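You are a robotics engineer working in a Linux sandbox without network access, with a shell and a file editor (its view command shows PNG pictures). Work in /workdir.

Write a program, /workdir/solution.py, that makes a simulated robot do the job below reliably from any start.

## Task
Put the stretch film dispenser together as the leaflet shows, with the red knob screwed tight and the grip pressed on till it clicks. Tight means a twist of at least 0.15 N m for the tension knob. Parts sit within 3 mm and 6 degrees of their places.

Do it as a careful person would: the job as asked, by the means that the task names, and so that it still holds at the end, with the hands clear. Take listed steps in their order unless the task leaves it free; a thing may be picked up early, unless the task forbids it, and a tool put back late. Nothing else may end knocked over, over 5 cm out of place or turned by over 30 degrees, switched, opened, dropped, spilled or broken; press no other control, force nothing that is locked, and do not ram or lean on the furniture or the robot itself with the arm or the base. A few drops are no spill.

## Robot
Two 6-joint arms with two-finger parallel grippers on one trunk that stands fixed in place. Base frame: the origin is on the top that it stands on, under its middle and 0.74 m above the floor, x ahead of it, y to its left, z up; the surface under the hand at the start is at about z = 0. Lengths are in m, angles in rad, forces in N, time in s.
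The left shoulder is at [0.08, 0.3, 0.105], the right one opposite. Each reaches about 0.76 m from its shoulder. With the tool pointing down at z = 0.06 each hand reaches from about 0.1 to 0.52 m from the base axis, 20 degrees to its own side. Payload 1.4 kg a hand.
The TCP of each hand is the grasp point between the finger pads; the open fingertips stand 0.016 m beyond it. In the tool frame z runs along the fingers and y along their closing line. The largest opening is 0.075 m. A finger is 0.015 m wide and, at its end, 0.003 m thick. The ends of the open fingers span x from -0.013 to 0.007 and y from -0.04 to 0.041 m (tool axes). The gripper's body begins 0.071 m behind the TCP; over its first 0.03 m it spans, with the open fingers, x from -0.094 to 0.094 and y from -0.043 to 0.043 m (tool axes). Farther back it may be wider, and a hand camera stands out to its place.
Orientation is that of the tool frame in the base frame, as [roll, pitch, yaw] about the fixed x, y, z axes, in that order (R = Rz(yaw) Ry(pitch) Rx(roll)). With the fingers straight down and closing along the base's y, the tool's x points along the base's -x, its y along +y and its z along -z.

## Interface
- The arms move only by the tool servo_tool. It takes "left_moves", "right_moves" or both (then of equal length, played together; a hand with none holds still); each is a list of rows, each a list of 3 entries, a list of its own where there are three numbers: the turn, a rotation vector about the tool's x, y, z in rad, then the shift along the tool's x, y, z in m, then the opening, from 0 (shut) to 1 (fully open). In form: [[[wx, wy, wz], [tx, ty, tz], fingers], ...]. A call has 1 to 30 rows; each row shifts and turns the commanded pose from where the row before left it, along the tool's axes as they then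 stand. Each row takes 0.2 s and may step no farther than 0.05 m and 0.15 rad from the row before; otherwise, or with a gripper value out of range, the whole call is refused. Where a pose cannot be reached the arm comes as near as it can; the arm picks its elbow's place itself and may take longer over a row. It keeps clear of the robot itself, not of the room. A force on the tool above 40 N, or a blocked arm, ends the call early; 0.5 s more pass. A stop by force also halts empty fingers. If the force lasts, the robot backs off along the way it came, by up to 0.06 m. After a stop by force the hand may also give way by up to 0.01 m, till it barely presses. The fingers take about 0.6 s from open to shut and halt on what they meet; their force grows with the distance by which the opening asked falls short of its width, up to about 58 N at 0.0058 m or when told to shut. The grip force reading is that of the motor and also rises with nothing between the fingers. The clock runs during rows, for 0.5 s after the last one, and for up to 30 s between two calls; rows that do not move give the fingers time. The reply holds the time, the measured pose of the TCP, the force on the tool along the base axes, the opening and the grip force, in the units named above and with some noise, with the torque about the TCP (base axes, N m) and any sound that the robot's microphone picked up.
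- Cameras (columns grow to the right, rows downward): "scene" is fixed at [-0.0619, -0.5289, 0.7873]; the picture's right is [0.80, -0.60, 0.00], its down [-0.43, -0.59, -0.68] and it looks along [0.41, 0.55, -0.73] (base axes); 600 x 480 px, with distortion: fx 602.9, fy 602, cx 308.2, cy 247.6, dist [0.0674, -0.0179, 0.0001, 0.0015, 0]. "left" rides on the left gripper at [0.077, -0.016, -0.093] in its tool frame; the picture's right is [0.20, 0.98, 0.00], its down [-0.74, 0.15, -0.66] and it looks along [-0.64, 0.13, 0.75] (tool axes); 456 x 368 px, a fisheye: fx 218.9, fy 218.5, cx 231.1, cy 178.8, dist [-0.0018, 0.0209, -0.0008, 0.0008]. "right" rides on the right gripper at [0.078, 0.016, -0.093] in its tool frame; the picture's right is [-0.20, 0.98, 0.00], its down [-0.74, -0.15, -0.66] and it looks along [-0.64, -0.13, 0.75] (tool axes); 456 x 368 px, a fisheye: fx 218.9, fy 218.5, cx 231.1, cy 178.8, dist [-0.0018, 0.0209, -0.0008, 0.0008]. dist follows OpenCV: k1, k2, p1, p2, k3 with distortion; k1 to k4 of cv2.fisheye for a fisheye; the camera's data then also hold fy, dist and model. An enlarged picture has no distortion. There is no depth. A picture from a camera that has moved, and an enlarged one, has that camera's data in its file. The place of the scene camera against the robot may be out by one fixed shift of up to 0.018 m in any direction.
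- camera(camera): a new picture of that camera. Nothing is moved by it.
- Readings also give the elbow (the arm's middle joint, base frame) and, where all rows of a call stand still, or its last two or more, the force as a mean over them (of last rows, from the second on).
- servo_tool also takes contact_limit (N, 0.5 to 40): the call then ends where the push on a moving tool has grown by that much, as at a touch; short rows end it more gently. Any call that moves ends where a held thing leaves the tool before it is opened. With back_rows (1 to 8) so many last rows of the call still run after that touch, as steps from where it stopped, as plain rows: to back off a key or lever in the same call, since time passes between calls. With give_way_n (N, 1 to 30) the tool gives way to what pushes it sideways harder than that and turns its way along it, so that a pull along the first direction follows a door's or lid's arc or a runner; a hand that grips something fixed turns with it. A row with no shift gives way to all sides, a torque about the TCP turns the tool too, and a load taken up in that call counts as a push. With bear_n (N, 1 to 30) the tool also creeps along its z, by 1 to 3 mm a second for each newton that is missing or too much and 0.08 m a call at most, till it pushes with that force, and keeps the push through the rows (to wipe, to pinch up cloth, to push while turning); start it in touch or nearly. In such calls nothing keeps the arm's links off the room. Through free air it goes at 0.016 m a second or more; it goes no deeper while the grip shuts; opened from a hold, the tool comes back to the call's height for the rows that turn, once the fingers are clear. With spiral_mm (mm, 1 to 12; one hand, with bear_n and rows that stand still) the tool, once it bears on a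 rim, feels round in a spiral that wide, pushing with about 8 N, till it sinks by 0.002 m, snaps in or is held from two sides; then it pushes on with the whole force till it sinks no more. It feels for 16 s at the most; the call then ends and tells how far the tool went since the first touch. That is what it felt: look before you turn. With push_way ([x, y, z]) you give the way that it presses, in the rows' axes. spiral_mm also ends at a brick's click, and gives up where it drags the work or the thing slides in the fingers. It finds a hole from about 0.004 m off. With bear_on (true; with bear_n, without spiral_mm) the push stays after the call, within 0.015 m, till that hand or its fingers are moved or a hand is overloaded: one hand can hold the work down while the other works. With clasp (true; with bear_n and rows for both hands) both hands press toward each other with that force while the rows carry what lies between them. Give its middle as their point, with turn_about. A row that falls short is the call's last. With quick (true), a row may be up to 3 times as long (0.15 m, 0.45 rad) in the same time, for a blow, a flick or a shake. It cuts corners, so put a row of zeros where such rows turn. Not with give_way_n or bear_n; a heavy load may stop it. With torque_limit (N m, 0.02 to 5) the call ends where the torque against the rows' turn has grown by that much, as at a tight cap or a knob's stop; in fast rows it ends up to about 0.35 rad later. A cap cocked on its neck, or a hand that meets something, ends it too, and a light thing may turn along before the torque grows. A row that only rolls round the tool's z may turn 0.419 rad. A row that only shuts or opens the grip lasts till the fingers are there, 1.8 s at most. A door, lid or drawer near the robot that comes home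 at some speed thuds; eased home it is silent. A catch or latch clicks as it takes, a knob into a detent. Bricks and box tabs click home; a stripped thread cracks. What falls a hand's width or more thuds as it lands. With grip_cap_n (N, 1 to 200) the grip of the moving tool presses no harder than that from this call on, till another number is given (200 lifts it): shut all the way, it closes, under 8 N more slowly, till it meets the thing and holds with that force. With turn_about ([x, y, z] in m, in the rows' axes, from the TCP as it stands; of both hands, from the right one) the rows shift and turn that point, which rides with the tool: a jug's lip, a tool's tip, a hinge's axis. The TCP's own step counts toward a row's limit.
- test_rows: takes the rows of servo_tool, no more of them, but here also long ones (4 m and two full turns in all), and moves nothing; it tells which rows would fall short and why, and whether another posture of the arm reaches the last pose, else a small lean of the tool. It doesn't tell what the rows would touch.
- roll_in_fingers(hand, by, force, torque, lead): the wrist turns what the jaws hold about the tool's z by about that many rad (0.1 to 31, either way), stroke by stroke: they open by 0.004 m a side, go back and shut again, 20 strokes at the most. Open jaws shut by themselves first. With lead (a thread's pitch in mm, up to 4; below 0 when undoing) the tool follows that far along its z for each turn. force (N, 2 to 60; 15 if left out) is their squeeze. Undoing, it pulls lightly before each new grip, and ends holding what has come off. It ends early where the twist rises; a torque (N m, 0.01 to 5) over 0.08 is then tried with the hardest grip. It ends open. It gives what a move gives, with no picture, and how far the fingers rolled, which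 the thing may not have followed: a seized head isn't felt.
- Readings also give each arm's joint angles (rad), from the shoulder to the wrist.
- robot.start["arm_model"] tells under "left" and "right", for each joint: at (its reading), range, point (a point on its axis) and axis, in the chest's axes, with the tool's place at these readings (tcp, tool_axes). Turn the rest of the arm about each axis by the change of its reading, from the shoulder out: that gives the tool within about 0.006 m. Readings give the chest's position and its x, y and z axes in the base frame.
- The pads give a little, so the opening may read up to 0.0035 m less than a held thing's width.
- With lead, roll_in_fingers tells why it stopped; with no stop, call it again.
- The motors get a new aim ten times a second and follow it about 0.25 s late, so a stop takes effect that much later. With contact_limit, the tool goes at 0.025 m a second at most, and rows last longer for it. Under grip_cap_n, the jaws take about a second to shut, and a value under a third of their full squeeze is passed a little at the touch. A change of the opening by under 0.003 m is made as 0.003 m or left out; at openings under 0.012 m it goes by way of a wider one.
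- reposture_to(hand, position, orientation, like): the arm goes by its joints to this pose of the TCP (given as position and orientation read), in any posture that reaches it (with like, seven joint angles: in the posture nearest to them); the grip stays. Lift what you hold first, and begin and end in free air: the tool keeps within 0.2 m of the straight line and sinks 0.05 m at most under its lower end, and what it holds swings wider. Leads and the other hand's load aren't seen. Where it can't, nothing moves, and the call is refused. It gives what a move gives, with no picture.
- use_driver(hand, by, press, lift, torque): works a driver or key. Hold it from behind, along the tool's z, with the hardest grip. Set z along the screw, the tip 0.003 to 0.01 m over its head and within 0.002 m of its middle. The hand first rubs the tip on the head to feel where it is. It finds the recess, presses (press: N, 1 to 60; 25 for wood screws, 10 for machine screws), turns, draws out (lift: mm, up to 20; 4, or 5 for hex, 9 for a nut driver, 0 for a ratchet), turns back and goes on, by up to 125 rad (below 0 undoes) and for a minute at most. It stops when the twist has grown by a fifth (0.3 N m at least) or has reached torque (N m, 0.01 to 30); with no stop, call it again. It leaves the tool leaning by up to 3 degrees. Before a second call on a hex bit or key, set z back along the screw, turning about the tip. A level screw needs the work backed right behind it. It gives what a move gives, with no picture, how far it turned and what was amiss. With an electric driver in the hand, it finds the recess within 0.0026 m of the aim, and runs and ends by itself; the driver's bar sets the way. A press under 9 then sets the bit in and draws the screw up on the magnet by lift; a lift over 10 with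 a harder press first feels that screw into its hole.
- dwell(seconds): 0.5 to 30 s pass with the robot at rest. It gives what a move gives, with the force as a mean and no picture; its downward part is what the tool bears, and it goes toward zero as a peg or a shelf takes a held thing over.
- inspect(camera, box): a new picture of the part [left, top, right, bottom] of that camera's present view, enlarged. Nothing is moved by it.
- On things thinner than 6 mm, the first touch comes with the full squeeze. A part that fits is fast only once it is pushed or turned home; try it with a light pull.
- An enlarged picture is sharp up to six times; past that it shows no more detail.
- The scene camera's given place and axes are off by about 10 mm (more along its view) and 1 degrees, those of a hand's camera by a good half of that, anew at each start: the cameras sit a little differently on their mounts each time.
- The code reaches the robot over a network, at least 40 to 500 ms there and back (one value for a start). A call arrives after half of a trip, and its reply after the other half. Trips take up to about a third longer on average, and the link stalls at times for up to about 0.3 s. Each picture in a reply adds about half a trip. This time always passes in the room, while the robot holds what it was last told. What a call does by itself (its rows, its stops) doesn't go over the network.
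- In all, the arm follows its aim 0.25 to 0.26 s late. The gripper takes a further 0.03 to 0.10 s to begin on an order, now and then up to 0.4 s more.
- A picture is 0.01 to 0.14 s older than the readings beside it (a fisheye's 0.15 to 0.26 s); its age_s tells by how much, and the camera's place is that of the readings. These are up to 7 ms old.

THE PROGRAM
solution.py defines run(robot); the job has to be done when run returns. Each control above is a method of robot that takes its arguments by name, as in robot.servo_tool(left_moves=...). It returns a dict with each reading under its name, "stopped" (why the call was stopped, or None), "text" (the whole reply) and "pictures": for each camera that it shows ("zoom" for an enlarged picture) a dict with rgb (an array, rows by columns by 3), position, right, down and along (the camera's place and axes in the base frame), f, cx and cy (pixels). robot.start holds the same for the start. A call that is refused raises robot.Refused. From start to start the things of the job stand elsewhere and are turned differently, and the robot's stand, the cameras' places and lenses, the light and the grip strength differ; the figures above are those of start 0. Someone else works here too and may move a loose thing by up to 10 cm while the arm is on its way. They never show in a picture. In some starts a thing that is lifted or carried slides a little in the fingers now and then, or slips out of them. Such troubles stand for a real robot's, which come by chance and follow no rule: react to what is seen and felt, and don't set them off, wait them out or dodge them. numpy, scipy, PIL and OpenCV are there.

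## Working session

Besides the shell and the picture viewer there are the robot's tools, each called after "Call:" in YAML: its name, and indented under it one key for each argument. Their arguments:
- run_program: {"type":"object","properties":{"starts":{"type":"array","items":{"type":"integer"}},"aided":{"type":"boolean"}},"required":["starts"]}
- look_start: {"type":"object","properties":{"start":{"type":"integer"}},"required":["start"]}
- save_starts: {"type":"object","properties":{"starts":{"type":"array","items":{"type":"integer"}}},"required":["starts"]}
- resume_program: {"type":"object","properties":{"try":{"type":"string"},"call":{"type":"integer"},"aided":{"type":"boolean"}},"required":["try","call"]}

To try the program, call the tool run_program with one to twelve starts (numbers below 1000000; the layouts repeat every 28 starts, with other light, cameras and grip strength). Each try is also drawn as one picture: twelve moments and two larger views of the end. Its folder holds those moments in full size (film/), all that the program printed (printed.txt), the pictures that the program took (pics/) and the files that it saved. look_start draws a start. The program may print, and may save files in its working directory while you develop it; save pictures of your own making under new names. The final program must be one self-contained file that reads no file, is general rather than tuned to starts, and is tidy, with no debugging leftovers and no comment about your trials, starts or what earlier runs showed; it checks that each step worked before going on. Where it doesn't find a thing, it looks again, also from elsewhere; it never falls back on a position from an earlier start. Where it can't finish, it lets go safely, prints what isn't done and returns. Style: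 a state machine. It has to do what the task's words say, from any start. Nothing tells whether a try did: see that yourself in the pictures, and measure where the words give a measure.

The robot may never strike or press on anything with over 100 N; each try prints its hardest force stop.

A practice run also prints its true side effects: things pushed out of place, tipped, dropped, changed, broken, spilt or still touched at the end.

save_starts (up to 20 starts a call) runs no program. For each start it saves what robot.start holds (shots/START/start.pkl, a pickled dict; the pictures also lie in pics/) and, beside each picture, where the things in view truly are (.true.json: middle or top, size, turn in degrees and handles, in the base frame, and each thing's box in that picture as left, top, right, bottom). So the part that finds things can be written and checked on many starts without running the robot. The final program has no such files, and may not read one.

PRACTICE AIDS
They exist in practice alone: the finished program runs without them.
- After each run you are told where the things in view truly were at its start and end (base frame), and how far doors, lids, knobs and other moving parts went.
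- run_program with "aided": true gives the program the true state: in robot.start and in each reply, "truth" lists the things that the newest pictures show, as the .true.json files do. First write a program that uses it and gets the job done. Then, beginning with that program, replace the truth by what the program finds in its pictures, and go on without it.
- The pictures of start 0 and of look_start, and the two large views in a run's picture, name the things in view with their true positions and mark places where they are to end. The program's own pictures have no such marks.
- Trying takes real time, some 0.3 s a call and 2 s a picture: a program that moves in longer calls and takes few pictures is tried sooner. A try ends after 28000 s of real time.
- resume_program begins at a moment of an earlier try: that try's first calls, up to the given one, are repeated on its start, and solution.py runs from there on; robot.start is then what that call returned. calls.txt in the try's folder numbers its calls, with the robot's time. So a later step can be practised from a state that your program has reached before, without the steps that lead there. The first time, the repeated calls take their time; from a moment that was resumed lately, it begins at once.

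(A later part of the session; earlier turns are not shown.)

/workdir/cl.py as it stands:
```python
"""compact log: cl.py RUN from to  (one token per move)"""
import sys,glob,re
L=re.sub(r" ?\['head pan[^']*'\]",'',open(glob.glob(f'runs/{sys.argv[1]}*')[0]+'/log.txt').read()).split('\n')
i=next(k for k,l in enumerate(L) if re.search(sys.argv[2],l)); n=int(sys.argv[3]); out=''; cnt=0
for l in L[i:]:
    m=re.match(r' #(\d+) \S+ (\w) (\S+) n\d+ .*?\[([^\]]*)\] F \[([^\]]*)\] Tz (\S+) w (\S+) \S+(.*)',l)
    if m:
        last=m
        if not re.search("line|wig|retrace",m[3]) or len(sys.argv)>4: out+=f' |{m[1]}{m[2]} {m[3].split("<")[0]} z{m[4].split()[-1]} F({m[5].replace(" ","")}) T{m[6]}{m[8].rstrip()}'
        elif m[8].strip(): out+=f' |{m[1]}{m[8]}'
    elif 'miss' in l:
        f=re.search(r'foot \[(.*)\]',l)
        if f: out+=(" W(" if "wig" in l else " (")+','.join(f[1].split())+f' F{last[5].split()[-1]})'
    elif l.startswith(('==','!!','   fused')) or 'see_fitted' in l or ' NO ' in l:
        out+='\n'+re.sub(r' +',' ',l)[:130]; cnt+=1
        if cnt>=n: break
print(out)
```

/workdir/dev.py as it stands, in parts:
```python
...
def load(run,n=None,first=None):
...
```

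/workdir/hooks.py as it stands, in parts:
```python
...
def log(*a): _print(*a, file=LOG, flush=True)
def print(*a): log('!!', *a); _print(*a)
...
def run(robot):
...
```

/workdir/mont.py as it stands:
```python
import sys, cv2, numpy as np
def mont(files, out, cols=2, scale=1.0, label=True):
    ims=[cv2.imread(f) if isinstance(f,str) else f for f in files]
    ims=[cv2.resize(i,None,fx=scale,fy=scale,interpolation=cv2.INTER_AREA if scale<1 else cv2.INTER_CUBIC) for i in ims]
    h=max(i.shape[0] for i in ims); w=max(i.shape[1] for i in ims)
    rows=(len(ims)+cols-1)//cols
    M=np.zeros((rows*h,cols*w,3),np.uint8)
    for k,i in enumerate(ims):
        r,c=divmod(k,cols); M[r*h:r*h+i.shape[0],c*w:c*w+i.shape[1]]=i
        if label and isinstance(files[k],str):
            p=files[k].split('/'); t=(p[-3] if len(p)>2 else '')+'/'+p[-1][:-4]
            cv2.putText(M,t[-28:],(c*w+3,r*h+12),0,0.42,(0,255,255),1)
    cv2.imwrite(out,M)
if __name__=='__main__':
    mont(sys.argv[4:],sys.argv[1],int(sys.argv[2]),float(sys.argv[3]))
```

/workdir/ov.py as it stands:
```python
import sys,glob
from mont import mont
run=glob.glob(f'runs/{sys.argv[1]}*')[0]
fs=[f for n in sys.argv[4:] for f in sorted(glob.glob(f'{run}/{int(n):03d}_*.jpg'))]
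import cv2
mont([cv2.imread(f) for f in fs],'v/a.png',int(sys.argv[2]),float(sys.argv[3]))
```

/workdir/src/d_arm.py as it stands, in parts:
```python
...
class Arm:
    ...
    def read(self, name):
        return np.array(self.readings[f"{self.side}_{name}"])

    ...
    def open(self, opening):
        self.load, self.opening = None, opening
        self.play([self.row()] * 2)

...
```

View /workdir/v/a.png

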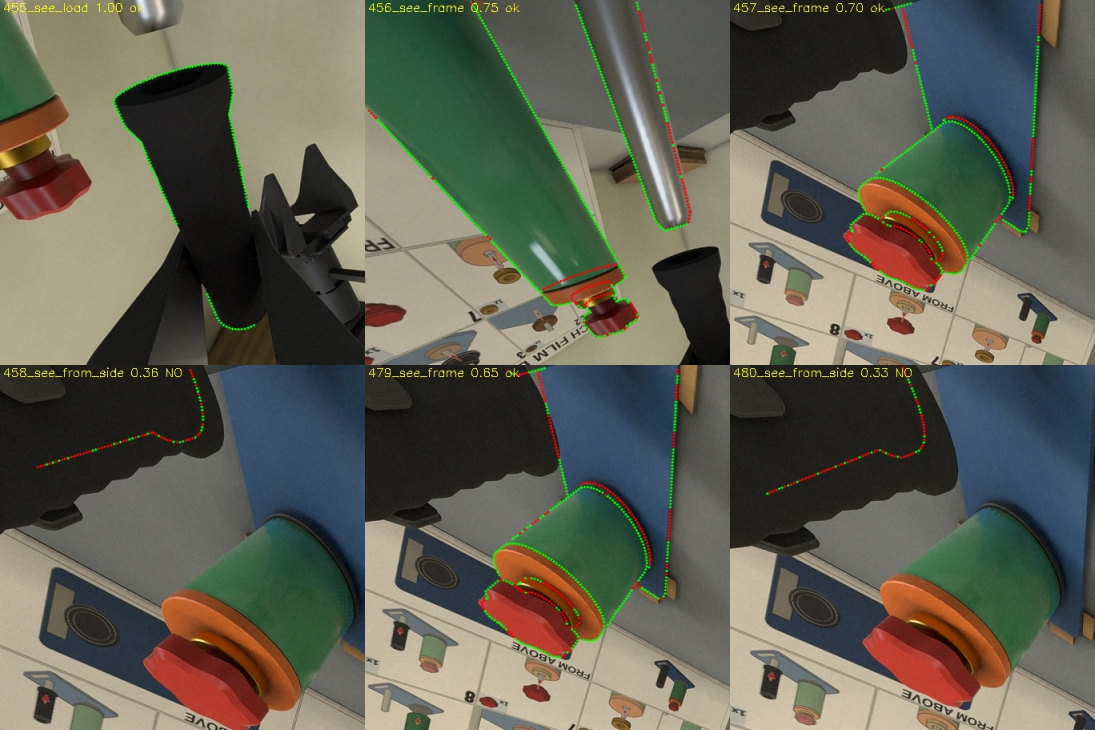

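```bash
cd /workdir && grep -n "see_knob\|^== start_knob\|^== reach_knob\|twist_knob" runs/017_start11/log.txt | cut -c1-200 | awk 'NR<=16 || NR%6==0' | sed "s/\['head[^]]*\]'\]//" ; python3 cl.py 017_start11 "== thread tension" 8
```

```text
520:== start_knob tension knob left call 326 cpu 54
521: #327 521.2s l twist_knob<start_knob n12 {'torque_limit': 0.3} [371.6  79.8 176.8] F [-3.2, 1.3, -2.1] Tz 0.02 w 0.0365 34.4  
525:== reach_knob tension knob left call 329 cpu 54
528:332_see_knob ok 0.84 n196  [ 39.6   0.6 147.9] [-0.1  0.1] [0.367, 0.065, 0.173] 135.0 0 frame [0.325, 0.065, 0.09] 180.0 0
533:335_see_knob ok 0.87 n193  [ 38.2   1.6 148. ] [ 0.2 -0.1] [0.367, 0.065, 0.173] 135.0 0 frame [0.325, 0.065, 0.09] 180.0 0
537: #338 546.3s l twist_knob<turn_knob n17 {'torque_limit': 0.3} [369.   77.1 178.8] F [-2.6, 0.5, 0.5] Tz 0.03 w 0.0365 34.0  
541:341_see_knob ok 0.86 n188  [ 37.9   1.7 147.7] [0.1 0. ] [0.367, 0.065, 0.172] 29.0 0 frame [0.325, 0.065, 0.09] 180.0 0
545: #344 560.2s l twist_knob<turn_knob n10 {'torque_limit': 0.3} [368.8  77.9 179.7] F [-1.6, 0.1, 0.6] Tz 0.03 w 0.0365 33.9  
549:347_see_knob ok 0.85 n186  [ 38.2   2.1 147.3] [ 0. -0.] [0.367, 0.065, 0.172] -30.0 0 frame [0.325, 0.065, 0.09] 180.0 0
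553: #350 573.8s l twist_knob<turn_knob n11 {'torque_limit': 0.3} [368.7  77.  178.2] F [-0.6, -0.2, -0.3] Tz 0.07 w 0.0365 33.8  
557:353_see_knob ok 0.84 n186  [ 38.1   1.8 147.2] [ 0.1 -0.1] [0.367, 0.065, 0.172] -90.0 0 frame [0.325, 0.065, 0.09] 180.0 0
561: #356 587.6s l twist_knob<turn_knob n11 {'torque_limit': 0.3} [369.1  77.  178.5] F [-0.9, -0.5, -0.1] Tz 0.0 w 0.0365 34.7  
565:359_see_knob ok 0.85 n186  [ 37.9   1.8 147. ] [ 0.1 -0. ] [0.367, 0.065, 0.172] -151.0 0 frame [0.325, 0.065, 0.09] 180.0 0
569: #362 601.8s l twist_knob<turn_knob n11 {'torque_limit': 0.3} [368.9  77.4 177.7] F [-1.5, 0.7, 0.3] Tz 0.02 w 0.0365 34.6  
573:365_see_knob ok 0.84 n181  [ 37.9   1.9 146.5] [ 0.1 -0. ] [0.367, 0.065, 0.171] 149.0 0 frame [0.325, 0.065, 0.09] 180.0 0
577: #368 615.5s l twist_knob<turn_knob n11 {'torque_limit': 0.3} [369.2  77.6 178.7] F [-1.8, 0.9, -0.2] Tz 0.01 w 0.0365 33.9  
585: #374 629.5s l twist_knob<turn_knob n11 {'torque_limit': 0.3} [369.3  77.6 178.1] F [-1.0, -0.1, 0.3] Tz 0.01 w 0.0365 34.5  
609: #392 670.2s l twist_knob<turn_knob n10 {'torque_limit': 0.3} [369.   77.3 177.7] F [-1.7, -0.1, -0.1] Tz 0.02 w 0.0365 34.4  
633: #410 712.4s l twist_knob<turn_knob n11 {'torque_limit': 0.3} [369.   77.2 177.4] F [-0.2, 1.4, -0.7] Tz 0.03 w 0.0365 34.2  
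657: #428 754.3s l twist_knob<turn_knob n11 {'torque_limit': 0.3} [369.3  77.9 175.5] F [-2.3, 1.6, -2.0] Tz 0.04 w 0.0365 34.5  
681: #446 796.1s l twist_knob<turn_knob n11 {'torque_limit': 0.3} [369.1  77.9 176.1] F [-0.2, 0.3, -0.7] Tz 0.04 w 0.0365 34.1  
705: #464 838.2s l twist_knob<turn_knob n18 {'torque_limit': 0.3} [369.5  77.2 177. ] F [0.2, -0.9, 1.2] Tz 0.06 w 0.0365 33.8  
729: #482 879.4s l twist_knob<turn_knob n11 {'torque_limit': 0.3} [369.4  76.9 173.5] F [-2.0, 0.2, -3.0] Tz 0.01 w 0.0365 34.5  
753: #500 921.7s l twist_knob<turn_knob n18 {'torque_limit': 0.3} [369.2  76.8 172.9] F [-2.1, 0.8, 0.3] Tz 0.05 w 0.0369 34.1  
777: #518 963.3s l twist_knob<turn_knob n18 {'torque_limit': 0.3} [364.3  69.4 173.9] F [-0.4, 0.8, 0.5] Tz -0.1 w 0.0369 33.5 stopped in row 5 (left hand): the torque grew by the amount asked; the co

== thread tension knob left call 299 cpu 51 |300l travel z214.5 F(0.5,-0.3,-0.3) T-0.01 |301r travel z272. F(0.3,-0.5,0.7) T0.01 (41.3,1.8,170.9 F0.2)
 fused [ 41.4 -1.5 170.8] [-0.1 -0. ] middle [ 41.4 -1.5 183.3] truly [ 42. -1. 183.] 0 (41.4,-0.,167.2 F0.1) (42.,0.3,163.5 F0.0) (41.8,-0.2,159. F0.4) (42.6,-0.4,154.6 F0.6) (42.7,-0.2,154.4 F-0.5) (41.8,-1.2,154.3 F4.4) (42.,-0.4,173.4 F0.3)
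 fused [ 42.3 -0.2 173.3] [-0.4 0.2] middle [ 42.3 -0.2 185.8] truly [ 43. 0. 186.] 0 (41.7,0.2,165.3 F-0.4) (41.8,-0.3,162.2 F1.2) (41.4,-0.7,158.8 F0.0) (42.6,-0.6,157. F1.9) (42.1,0.5,151.2 F2.2) (41.6,0.2,149. F1.3)
== start_knob tension knob left call 326 cpu 54 |327l twist_knob z176.8 F(-3.2,1.3,-2.1) T0.02 |328l open z177.6 F(-0.4,0.7,-1.0) T0.04
== reach_knob tension knob left call 329 cpu 54 |330r travel z258.5 F(-0.7,0.2,-0.7) T0.01 |331l travel z221.2 F(1.1,0.2,-0.5) T0.02
== grip_knob tension knob left call 333 cpu 55 |334l swing_round z182.8 F(-0.4,0.6,-1.3) T-0.01 |336l swing_round z180.1 F(0.7,-1.5,0.8) T-0.02 |337l shut z180.1 F(1.1,-0.5,0.3) T0.03
== turn_knob tension knob left call 337 cpu 55 |338l twist_knob z178.8 F(-2.6,0.5,0.5) T0.03 |339l open z179.7 F(-1.4,-0.2,-2.5) T0.01
== grip_knob tension knob left call 339 cpu 55
```

```bash
cd /workdir && python3 cl.py 017_start11 "== check_seat rubber" 14 a | cut -c1-300; python3 cl.py 017_start1_ "== thread tension" 12 2>/dev/null || python3 - <<'E'
import subprocess,re
s=open('cl.py').read().replace("glob.glob(f'runs/{sys.argv[1]}*')[0]","'runs/'+sys.argv[1]")
open('cl.py','w').write(s)
print(subprocess.run(['python3','cl.py','017_start1','== thread tension','12'],capture_output=True,text=True).stdout)
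E
```

```text
== check_seat rubber grip right call 566 cpu 89
568_see_fitted ok 0.78 n141 left rubber grip 0.4 [0.269, 0.065, 0.077] 0
== choose rubber grip right call 568 cpu 90
== press rubber grip right call 568 cpu 90
!! Setback: there is no free way for the right arm
== recover rubber grip right call 568 cpu 90 |569r line z143.8 F(-0.6,1.1,-0.7) T0.03
== choose rubber grip right call 569 cpu 90
== press rubber grip right call 569 cpu 90
!! Setback: there is no free way for the right arm
== recover rubber grip right call 569 cpu 90 |570r line z164.7 F(0.1,-0.5,-0.5) T-0.01
== choose rubber grip right call 570 cpu 90
== press rubber grip right call 570 cpu 90
!! Setback: there is no free way for the right arm
== recover rubber grip right call 570 cpu 90

== thread tension knob left call 291 cpu 45 |292l travel z230. F(-0.8,0.7,-2.6) T0.02 |293r travel z275.8 F(1.0,-1.3,-1.6) T0.04 (41.6,1.1,169.2 F-1.1)
299_see_from_side NO 0.29 n22 own [ 42.9 -3.9 167.5] [ 1.6 -0.6]
 fused [ 42.9 -3.9 167.5] [ 1.6 -0.6] middle [ 43.3 -4.1 180. ] truly [ 40. -1. 181.] 1 (40.9,-0.6,170.8 F-0.6)
 fused [ 37.4 1. 171.2] [-1.4 0.6] middle [ 37. 1.2 183.7] truly [ 38. 2. 184.] 2 (42.3,0.4,171.5 F-1.5)
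 fused [ 42.5 0.7 172.1] [-0.5 0.3] middle [ 42.4 0.8 184.6] truly [ 43. 1. 185.] 1 (43.,0.2,169.8 F-0.1) (42.8,0.1,163.5 F0.3) (42.3,-0.1,157.8 F0.6) (43.1,-0.5,155.9 F1.1) (43.7,-0.3,155.9 F1.8) (43.,-1.2,155.5 F4.4) (42.3,-0.1,173.3 F-0.3)
 fused [ 42.8 1.3 173.1] [0.1 0. ] middle [ 42.8 1.3 185.6] truly [ 43. 2. 186.] 0 (42.,1.,166. F0.7) (41.9,-0.,162. F0.1) (41.9,0.,159.4 F0.5) (42.4,0.,157.3 F0.0) (43.1,0.2,154.5 F2.6) (42.8,-0.1,154. F3.8) (42.7,0.3,173.2 F0.8)
 fused [ 42.1 -0.1 173.5] [-0.2 0.4] middle [ 42.1 -0.1 186. ] truly [ 43. 0. 186.] 1 (42.4,-0.3,168.9 F1.3) (42.5,-0.5,162.8 F1.9) (42.,-2.5,159. F0.3) (42.,-1.2,155. F1.7) (41.5,-1.7,154.9 F3.1) (41.5,-1.6,154.6 F5.1) (40.8,0.1,171.5 F0.1)
 fused [ 40.6 0.4 171.4] [-0.2 -0.1] middle [ 40.6 0.4 183.9] truly [ 42. 1. 183.] 0 (43.7,1.3,168.5 F-0.4) (43.4,1.1,162.9 F1.7) (42.8,0.7,158.5 F0.2) (42.9,0.8,156.4 F1.9) (42.1,-0.8,155.4 F1.5) (42.8,0.7,155. F5.6) (42.,0.2,173.1 F2.0)
 fused [ 42.7 1.1 172.9] [ 0.6 -0.5] middle [ 42.8 1. 185.4] truly [ 43. 1. 186.] 0 (41.6,0.4,163.2 F1.1) (39.9,-0.7,164.2 F0.3) (40.3,-0.9,160.6 F-1.7) (40.9,0.4,156.1 F1.1) (40.4,-0.2,152.3 F1.4) (41.1,0.1,148.3 F2.9)
== start_knob tension knob left call 369 cpu 55 |370l twist_knob z178.7 F(-3.5,1.4,-1.3) T-0.07 |371l open z178.7 F(-1.8,-0.3,-0.9) T-0.01
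== reach_knob tension knob left call 372 cpu 55 |373r travel z261.4 F(0.4,0.2,-0.5) T-0.03 |374l travel z224.6 F(2.0,-0.8,0.9) T-0.04
== grip_knob tension knob left call 376 cpu 56
```

```bash
cd /workdir && python3 - <<'E'
import json,glob
for s in range(20):
    f=glob.glob(f'shots/{s}/**/*scene*.true.json',recursive=True)
    T={}
    for g in glob.glob(f'shots/{s}/**/*.true.json',recursive=True):
        d=json.load(open(g)); d=d if isinstance(d,list) else d.get('things',d)
        for t in d: T[t['name']]=t
    b=T.get('grey work board') or next(v for k,v in T.items() if 'board' in k)
    print(s,'board',b['centre'],b['size'],'|',*[f"{k.split()[-1][:4] if 'plug' not in k else k[:3]}({v['centre'][0]*1e3:.0f},{v['centre'][1]*1e3:.0f})" for k,v in T.items() if any(w in k for w in('frame','grip','knob','collar','disc','plug','roll'))])
E
python3 ov.py 017_start6 3 0.8 290 292 293 301
```

```text
0 board [0.325, 0.05, 0.009] [0.86, 0.34, 0.017] | disc(428,12) bla(325,350) roll(420,303) ora(460,-350) coll(298,36) knob(411,-182) grip(361,-325) fram(325,115)
1 board [0.325, 0.05, 0.009] [0.86, 0.34, 0.017] | disc(448,207) bla(381,430) roll(425,320) ora(459,-227) coll(461,-22) knob(295,-280) grip(445,-493) fram(325,115)
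2 board [0.325, 0.05, 0.009] [0.86, 0.34, 0.017] | disc(305,250) bla(325,350) roll(407,324) ora(429,-313) coll(444,25) knob(337,-356) grip(322,-190) fram(325,115)
3 board [0.325, 0.05, 0.009] [0.86, 0.34, 0.017] | disc(377,196) bla(370,416) roll(404,308) ora(455,-195) coll(384,21) knob(300,-230) grip(382,-256) fram(325,115)
4 board [0.325, 0.05, 0.009] [0.86, 0.34, 0.017] | disc(405,35) bla(325,350) roll(443,316) ora(449,-182) coll(339,14) knob(420,-331) grip(312,-291) fram(325,115)
5 board [0.325, 0.05, 0.009] [0.86, 0.34, 0.017] | disc(443,-49) bla(369,392) roll(440,288) ora(421,-285) coll(355,18) knob(453,-206) grip(300,-328) fram(325,115)
6 board [0.325, 0.1, 0.009] [0.86, 0.34, 0.017] | disc(453,205) bla(373,425) roll(442,335) ora(433,-319) coll(404,10) knob(468,-150) grip(402,-161) fram(325,165)
7 board [0.325, 0.0, 0.009] [0.86, 0.34, 0.017] | disc(305,200) bla(425,353) roll(402,247) ora(381,-412) coll(456,-178) knob(395,-254) grip(394,-334) fram(325,65)
8 board [0.325, 0.15, 0.009] [0.86, 0.34, 0.017] | disc(413,74) bla(388,493) roll(369,415) ora(446,-97) coll(450,-22) knob(393,-265) grip(303,-253) fram(325,215)
9 board [0.325, 0.05, 0.009] [0.86, 0.34, 0.017] | disc(437,-29) bla(325,350) roll(410,411) ora(422,-352) coll(368,17) knob(290,-259) grip(366,-208) fram(325,115)
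10 board [0.325, 0.05, 0.009] [0.86, 0.34, 0.017] | disc(433,203) bla(398,400) roll(419,306) ora(303,-256) coll(431,-100) knob(359,-361) grip(442,-316) fram(325,115)
11 board [0.325, 0.0, 0.009] [0.86, 0.34, 0.017] | disc(305,200) bla(397,371) roll(415,268) ora(453,-273) coll(448,75) knob(363,-245) grip(403,-367) fram(325,65)
12 board [0.325, 0.05, 0.009] [0.86, 0.34, 0.017] | disc(459,12) bla(325,350) roll(439,303) ora(324,-209) coll(342,4) knob(314,-349) grip(438,-376) fram(325,115)
13 board [0.325, 0.15, 0.009] [0.86, 0.34, 0.017] | disc(405,96) bla(325,450) roll(441,404) ora(328,-149) coll(322,11) knob(416,-270) grip(397,-200) fram(325,215)
14 board [0.325, 0.05, 0.009] [0.86, 0.34, 0.017] | disc(305,250) bla(325,350) roll(410,343) ora(434,-265) coll(296,35) knob(298,-326) grip(346,-252) fram(325,115)
15 board [0.325, 0.05, 0.009] [0.86, 0.34, 0.017] | disc(419,202) bla(381,421) roll(415,275) ora(357,-270) coll(320,3) knob(390,-358) grip(457,-256) fram(325,115)
16 board [0.325, 0.0, 0.009] [0.86, 0.34, 0.017] | disc(382,164) bla(325,300) roll(407,299) ora(374,-414) coll(468,86) knob(426,-227) grip(328,-303) fram(325,65)
17 board [0.325, 0.05, 0.009] [0.86, 0.34, 0.017] | disc(460,131) bla(415,367) roll(437,281) ora(446,-349) coll(463,-49) knob(372,-180) grip(361,-335) fram(325,115)
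18 board [0.325, 0.05, 0.009] [0.86, 0.34, 0.017] | disc(454,128) bla(390,392) roll(421,293) ora(446,-186) coll(426,42) knob(369,-179) grip(385,-324) fram(325,115)
19 board [0.325, 0.05, 0.009] [0.86, 0.34, 0.017] | disc(305,250) bla(388,371) roll(415,275) ora(371,-178) coll(433,-22) knob(293,-223) grip(403,-369) fram(325,115)
```

View /workdir/v/a.png

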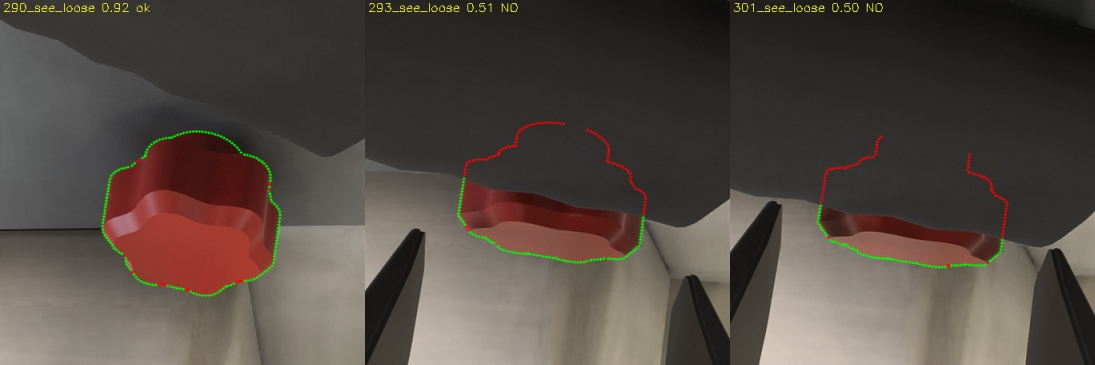

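```bash
cd /workdir && python3 - <<'E'
import json,glob,collections
Z=collections.defaultdict(list); others=collections.defaultdict(list)
for s in range(20):
    T={}
    for g in glob.glob(f'shots/{s}/**/*.true.json',recursive=True):
        d=json.load(open(g)); d=d if isinstance(d,list) else d.get('things',d)
        for t in d: T[t['name']]=t
    for k,v in T.items():
        if any(w in k for w in('grip','knob','collar','disc','plug','roll')): Z[k].append((round(v['centre'][2]*1e3),v.get('tilt')))
        elif 'frame' not in k and 'board' not in k: others[k].append((s,v['centre'],v['size']))
for k,v in Z.items(): print(k,collections.Counter(v))
for k,v in others.items(): print(k,len(v),v[0],v[-1][:2])
E
grep -h "miss" -B1 runs/017_start*/log.txt | grep -A1 "line<pick" | grep miss | awk '{print}' | python3 -c "
import sys,re,numpy as np
A=np.array([[float(x) for x in re.findall(r'-?[\d.]+',l.split(']')[0])] for l in sys.stdin]); print(len(A), np.percentile(A[:,2],[0,1,10,50,90,99,100]))"; python3 cl.py 017_start7 "== pick tension" 4 a
```

```text
== pick tension knob left call 317 cpu 49 |318r travel z259. F(0.4,1.5,-0.2) T-0.02 |319l travel z99.3 F(-1.1,1.8,-0.5) T0.01 |322l line z59.1 F(1.5,-1.8,-0.7) T-0.01 |324l line z47.5 F(1.1,-3.1,3.5) T-0.03 |325l line z45.5 F(-1.7,3.4,4.6) T-0.04 |326l line z44.6 F(1.1,-2.7,7.8) T-0.08 |327l line z43.1 F(-1.9,2.7,8.5) T-0.07 |328l shut z26.2 F(-0.3,-0.3,5.7) T0.0 |329l line z29.7 F(-0.8,2.2,0.1) T0.03 (60.3,-301.5,-11.3 F0.1)
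!! Setback: the tension knob does not sit well in the hand
== recover tension knob left call 330 cpu 51
!! Setback: a pose is out of reachTraceback (most recent call last):
  File "<stdin>", line 10, in <module>
KeyError: 'size'
Traceback (most recent call last):
  File "<string>", line 3, in <module>
    A=np.array([[float(x) for x in re.findall(r'-?[\d.]+',l.split(']')[0])] for l in sys.stdin]); print(len(A), np.percentile(A[:,2],[0,1,10,50,90,99,100]))
                                                                                                                              ~^^^^^
IndexError: too many indices for array: array is 1-dimensional, but 2 were indexed
```

```bash
cd /workdir && python3 - <<'E'
import json,glob,collections,re,numpy as np
Z=collections.defaultdict(list); others=collections.defaultdict(list)
for s in range(20):
    T={}
    for g in glob.glob(f'shots/{s}/**/*.true.json',recursive=True):
        d=json.load(open(g)); d=d if isinstance(d,list) else d.get('things',d)
        for t in d: T[t['name']]=t
    for k,v in T.items():
        if any(w in k for w in('grip','knob','collar','disc','plug','roll')): Z[k].append((round(v['centre'][2]*1e3),v.get('tilt')))
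        elif 'frame' not in k and 'board' not in k: others[k].append((s,v.get('centre'),v.get('size')))
for k,v in Z.items(): print(k,dict(collections.Counter(v)))
for k,v in others.items(): print(k,len(v),v[0],v[-1][:2])
np.set_printoptions(precision=1,suppress=True)
# misses in pick
R=collections.defaultdict(list)
for f in glob.glob('runs/01[4-7]*/log.txt'):
    L=open(f).read().split('\n'); 
    for i,l in enumerate(L):
        if ' line<settle' in l and ' line<settle' not in L[i-2] and 'miss' in L[i-1]:
            R['before settle'].append([float(x) for x in re.findall(r'-?[\d.]+',L[i-1].split(']')[0])])
        if ' shut<pick' in l:
            R['at shut'].append([float(x) for x in re.findall(r'-?[\d.]+',L[i-1].split(']')[0])])
            if 'miss' in L[i+2]: R['lift'].append([float(x) for x in re.findall(r'-?[\d.]+',L[i+2].split(']')[0])])
for k,A in R.items(): A=np.array(A); print(k,len(A),np.percentile(A[:,2],[0,2,10,50,90,98,100]),np.percentile(np.hypot(A[:,0],A[:,1]),[50,90,98,100]))
E
```

```text
brake disc {(17, 0): 20}
black core plug {(26, 0): 20}
stretch film roll {(62, 0): 20}
orange core plug {(27, 0): 20}
thrust collar {(17, 0): 20}
tension knob {(25, 0): 20}
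rubber grip {(29, 91): 17, (17, 91): 1, (27, 89): 1, (28, 93): 1}
orange t-shirt 20 (0, [0.597, -0.347, 0.04], None) (19, [0.597, -0.347, 0.04])
white clothes tub 20 (0, [0.599, -0.34, 0.038], [0.29, 0.18, 0.075]) (19, [0.599, -0.34, 0.038])
leaflet 18 (0, [0.599, 0.08, 0.133], [0.42, 0.193, 0.265]) (19, [0.599, 0.08, 0.133])
bundle of card pads 19 (0, [0.606, 0.57, 0.014], [0.21, 0.16, 0.028]) (19, [0.606, 0.57, 0.014])
at shut 91 [-3.2 -2.5 -1.7 -0.4  0.3  0.9 12.8] [0.5 1.1 1.7 5. ]
lift 91 [-32.1 -10.5  -8.   -5.   -2.3   0.5   7.2] [ 1.8  3.7  4.7 10.9]
```

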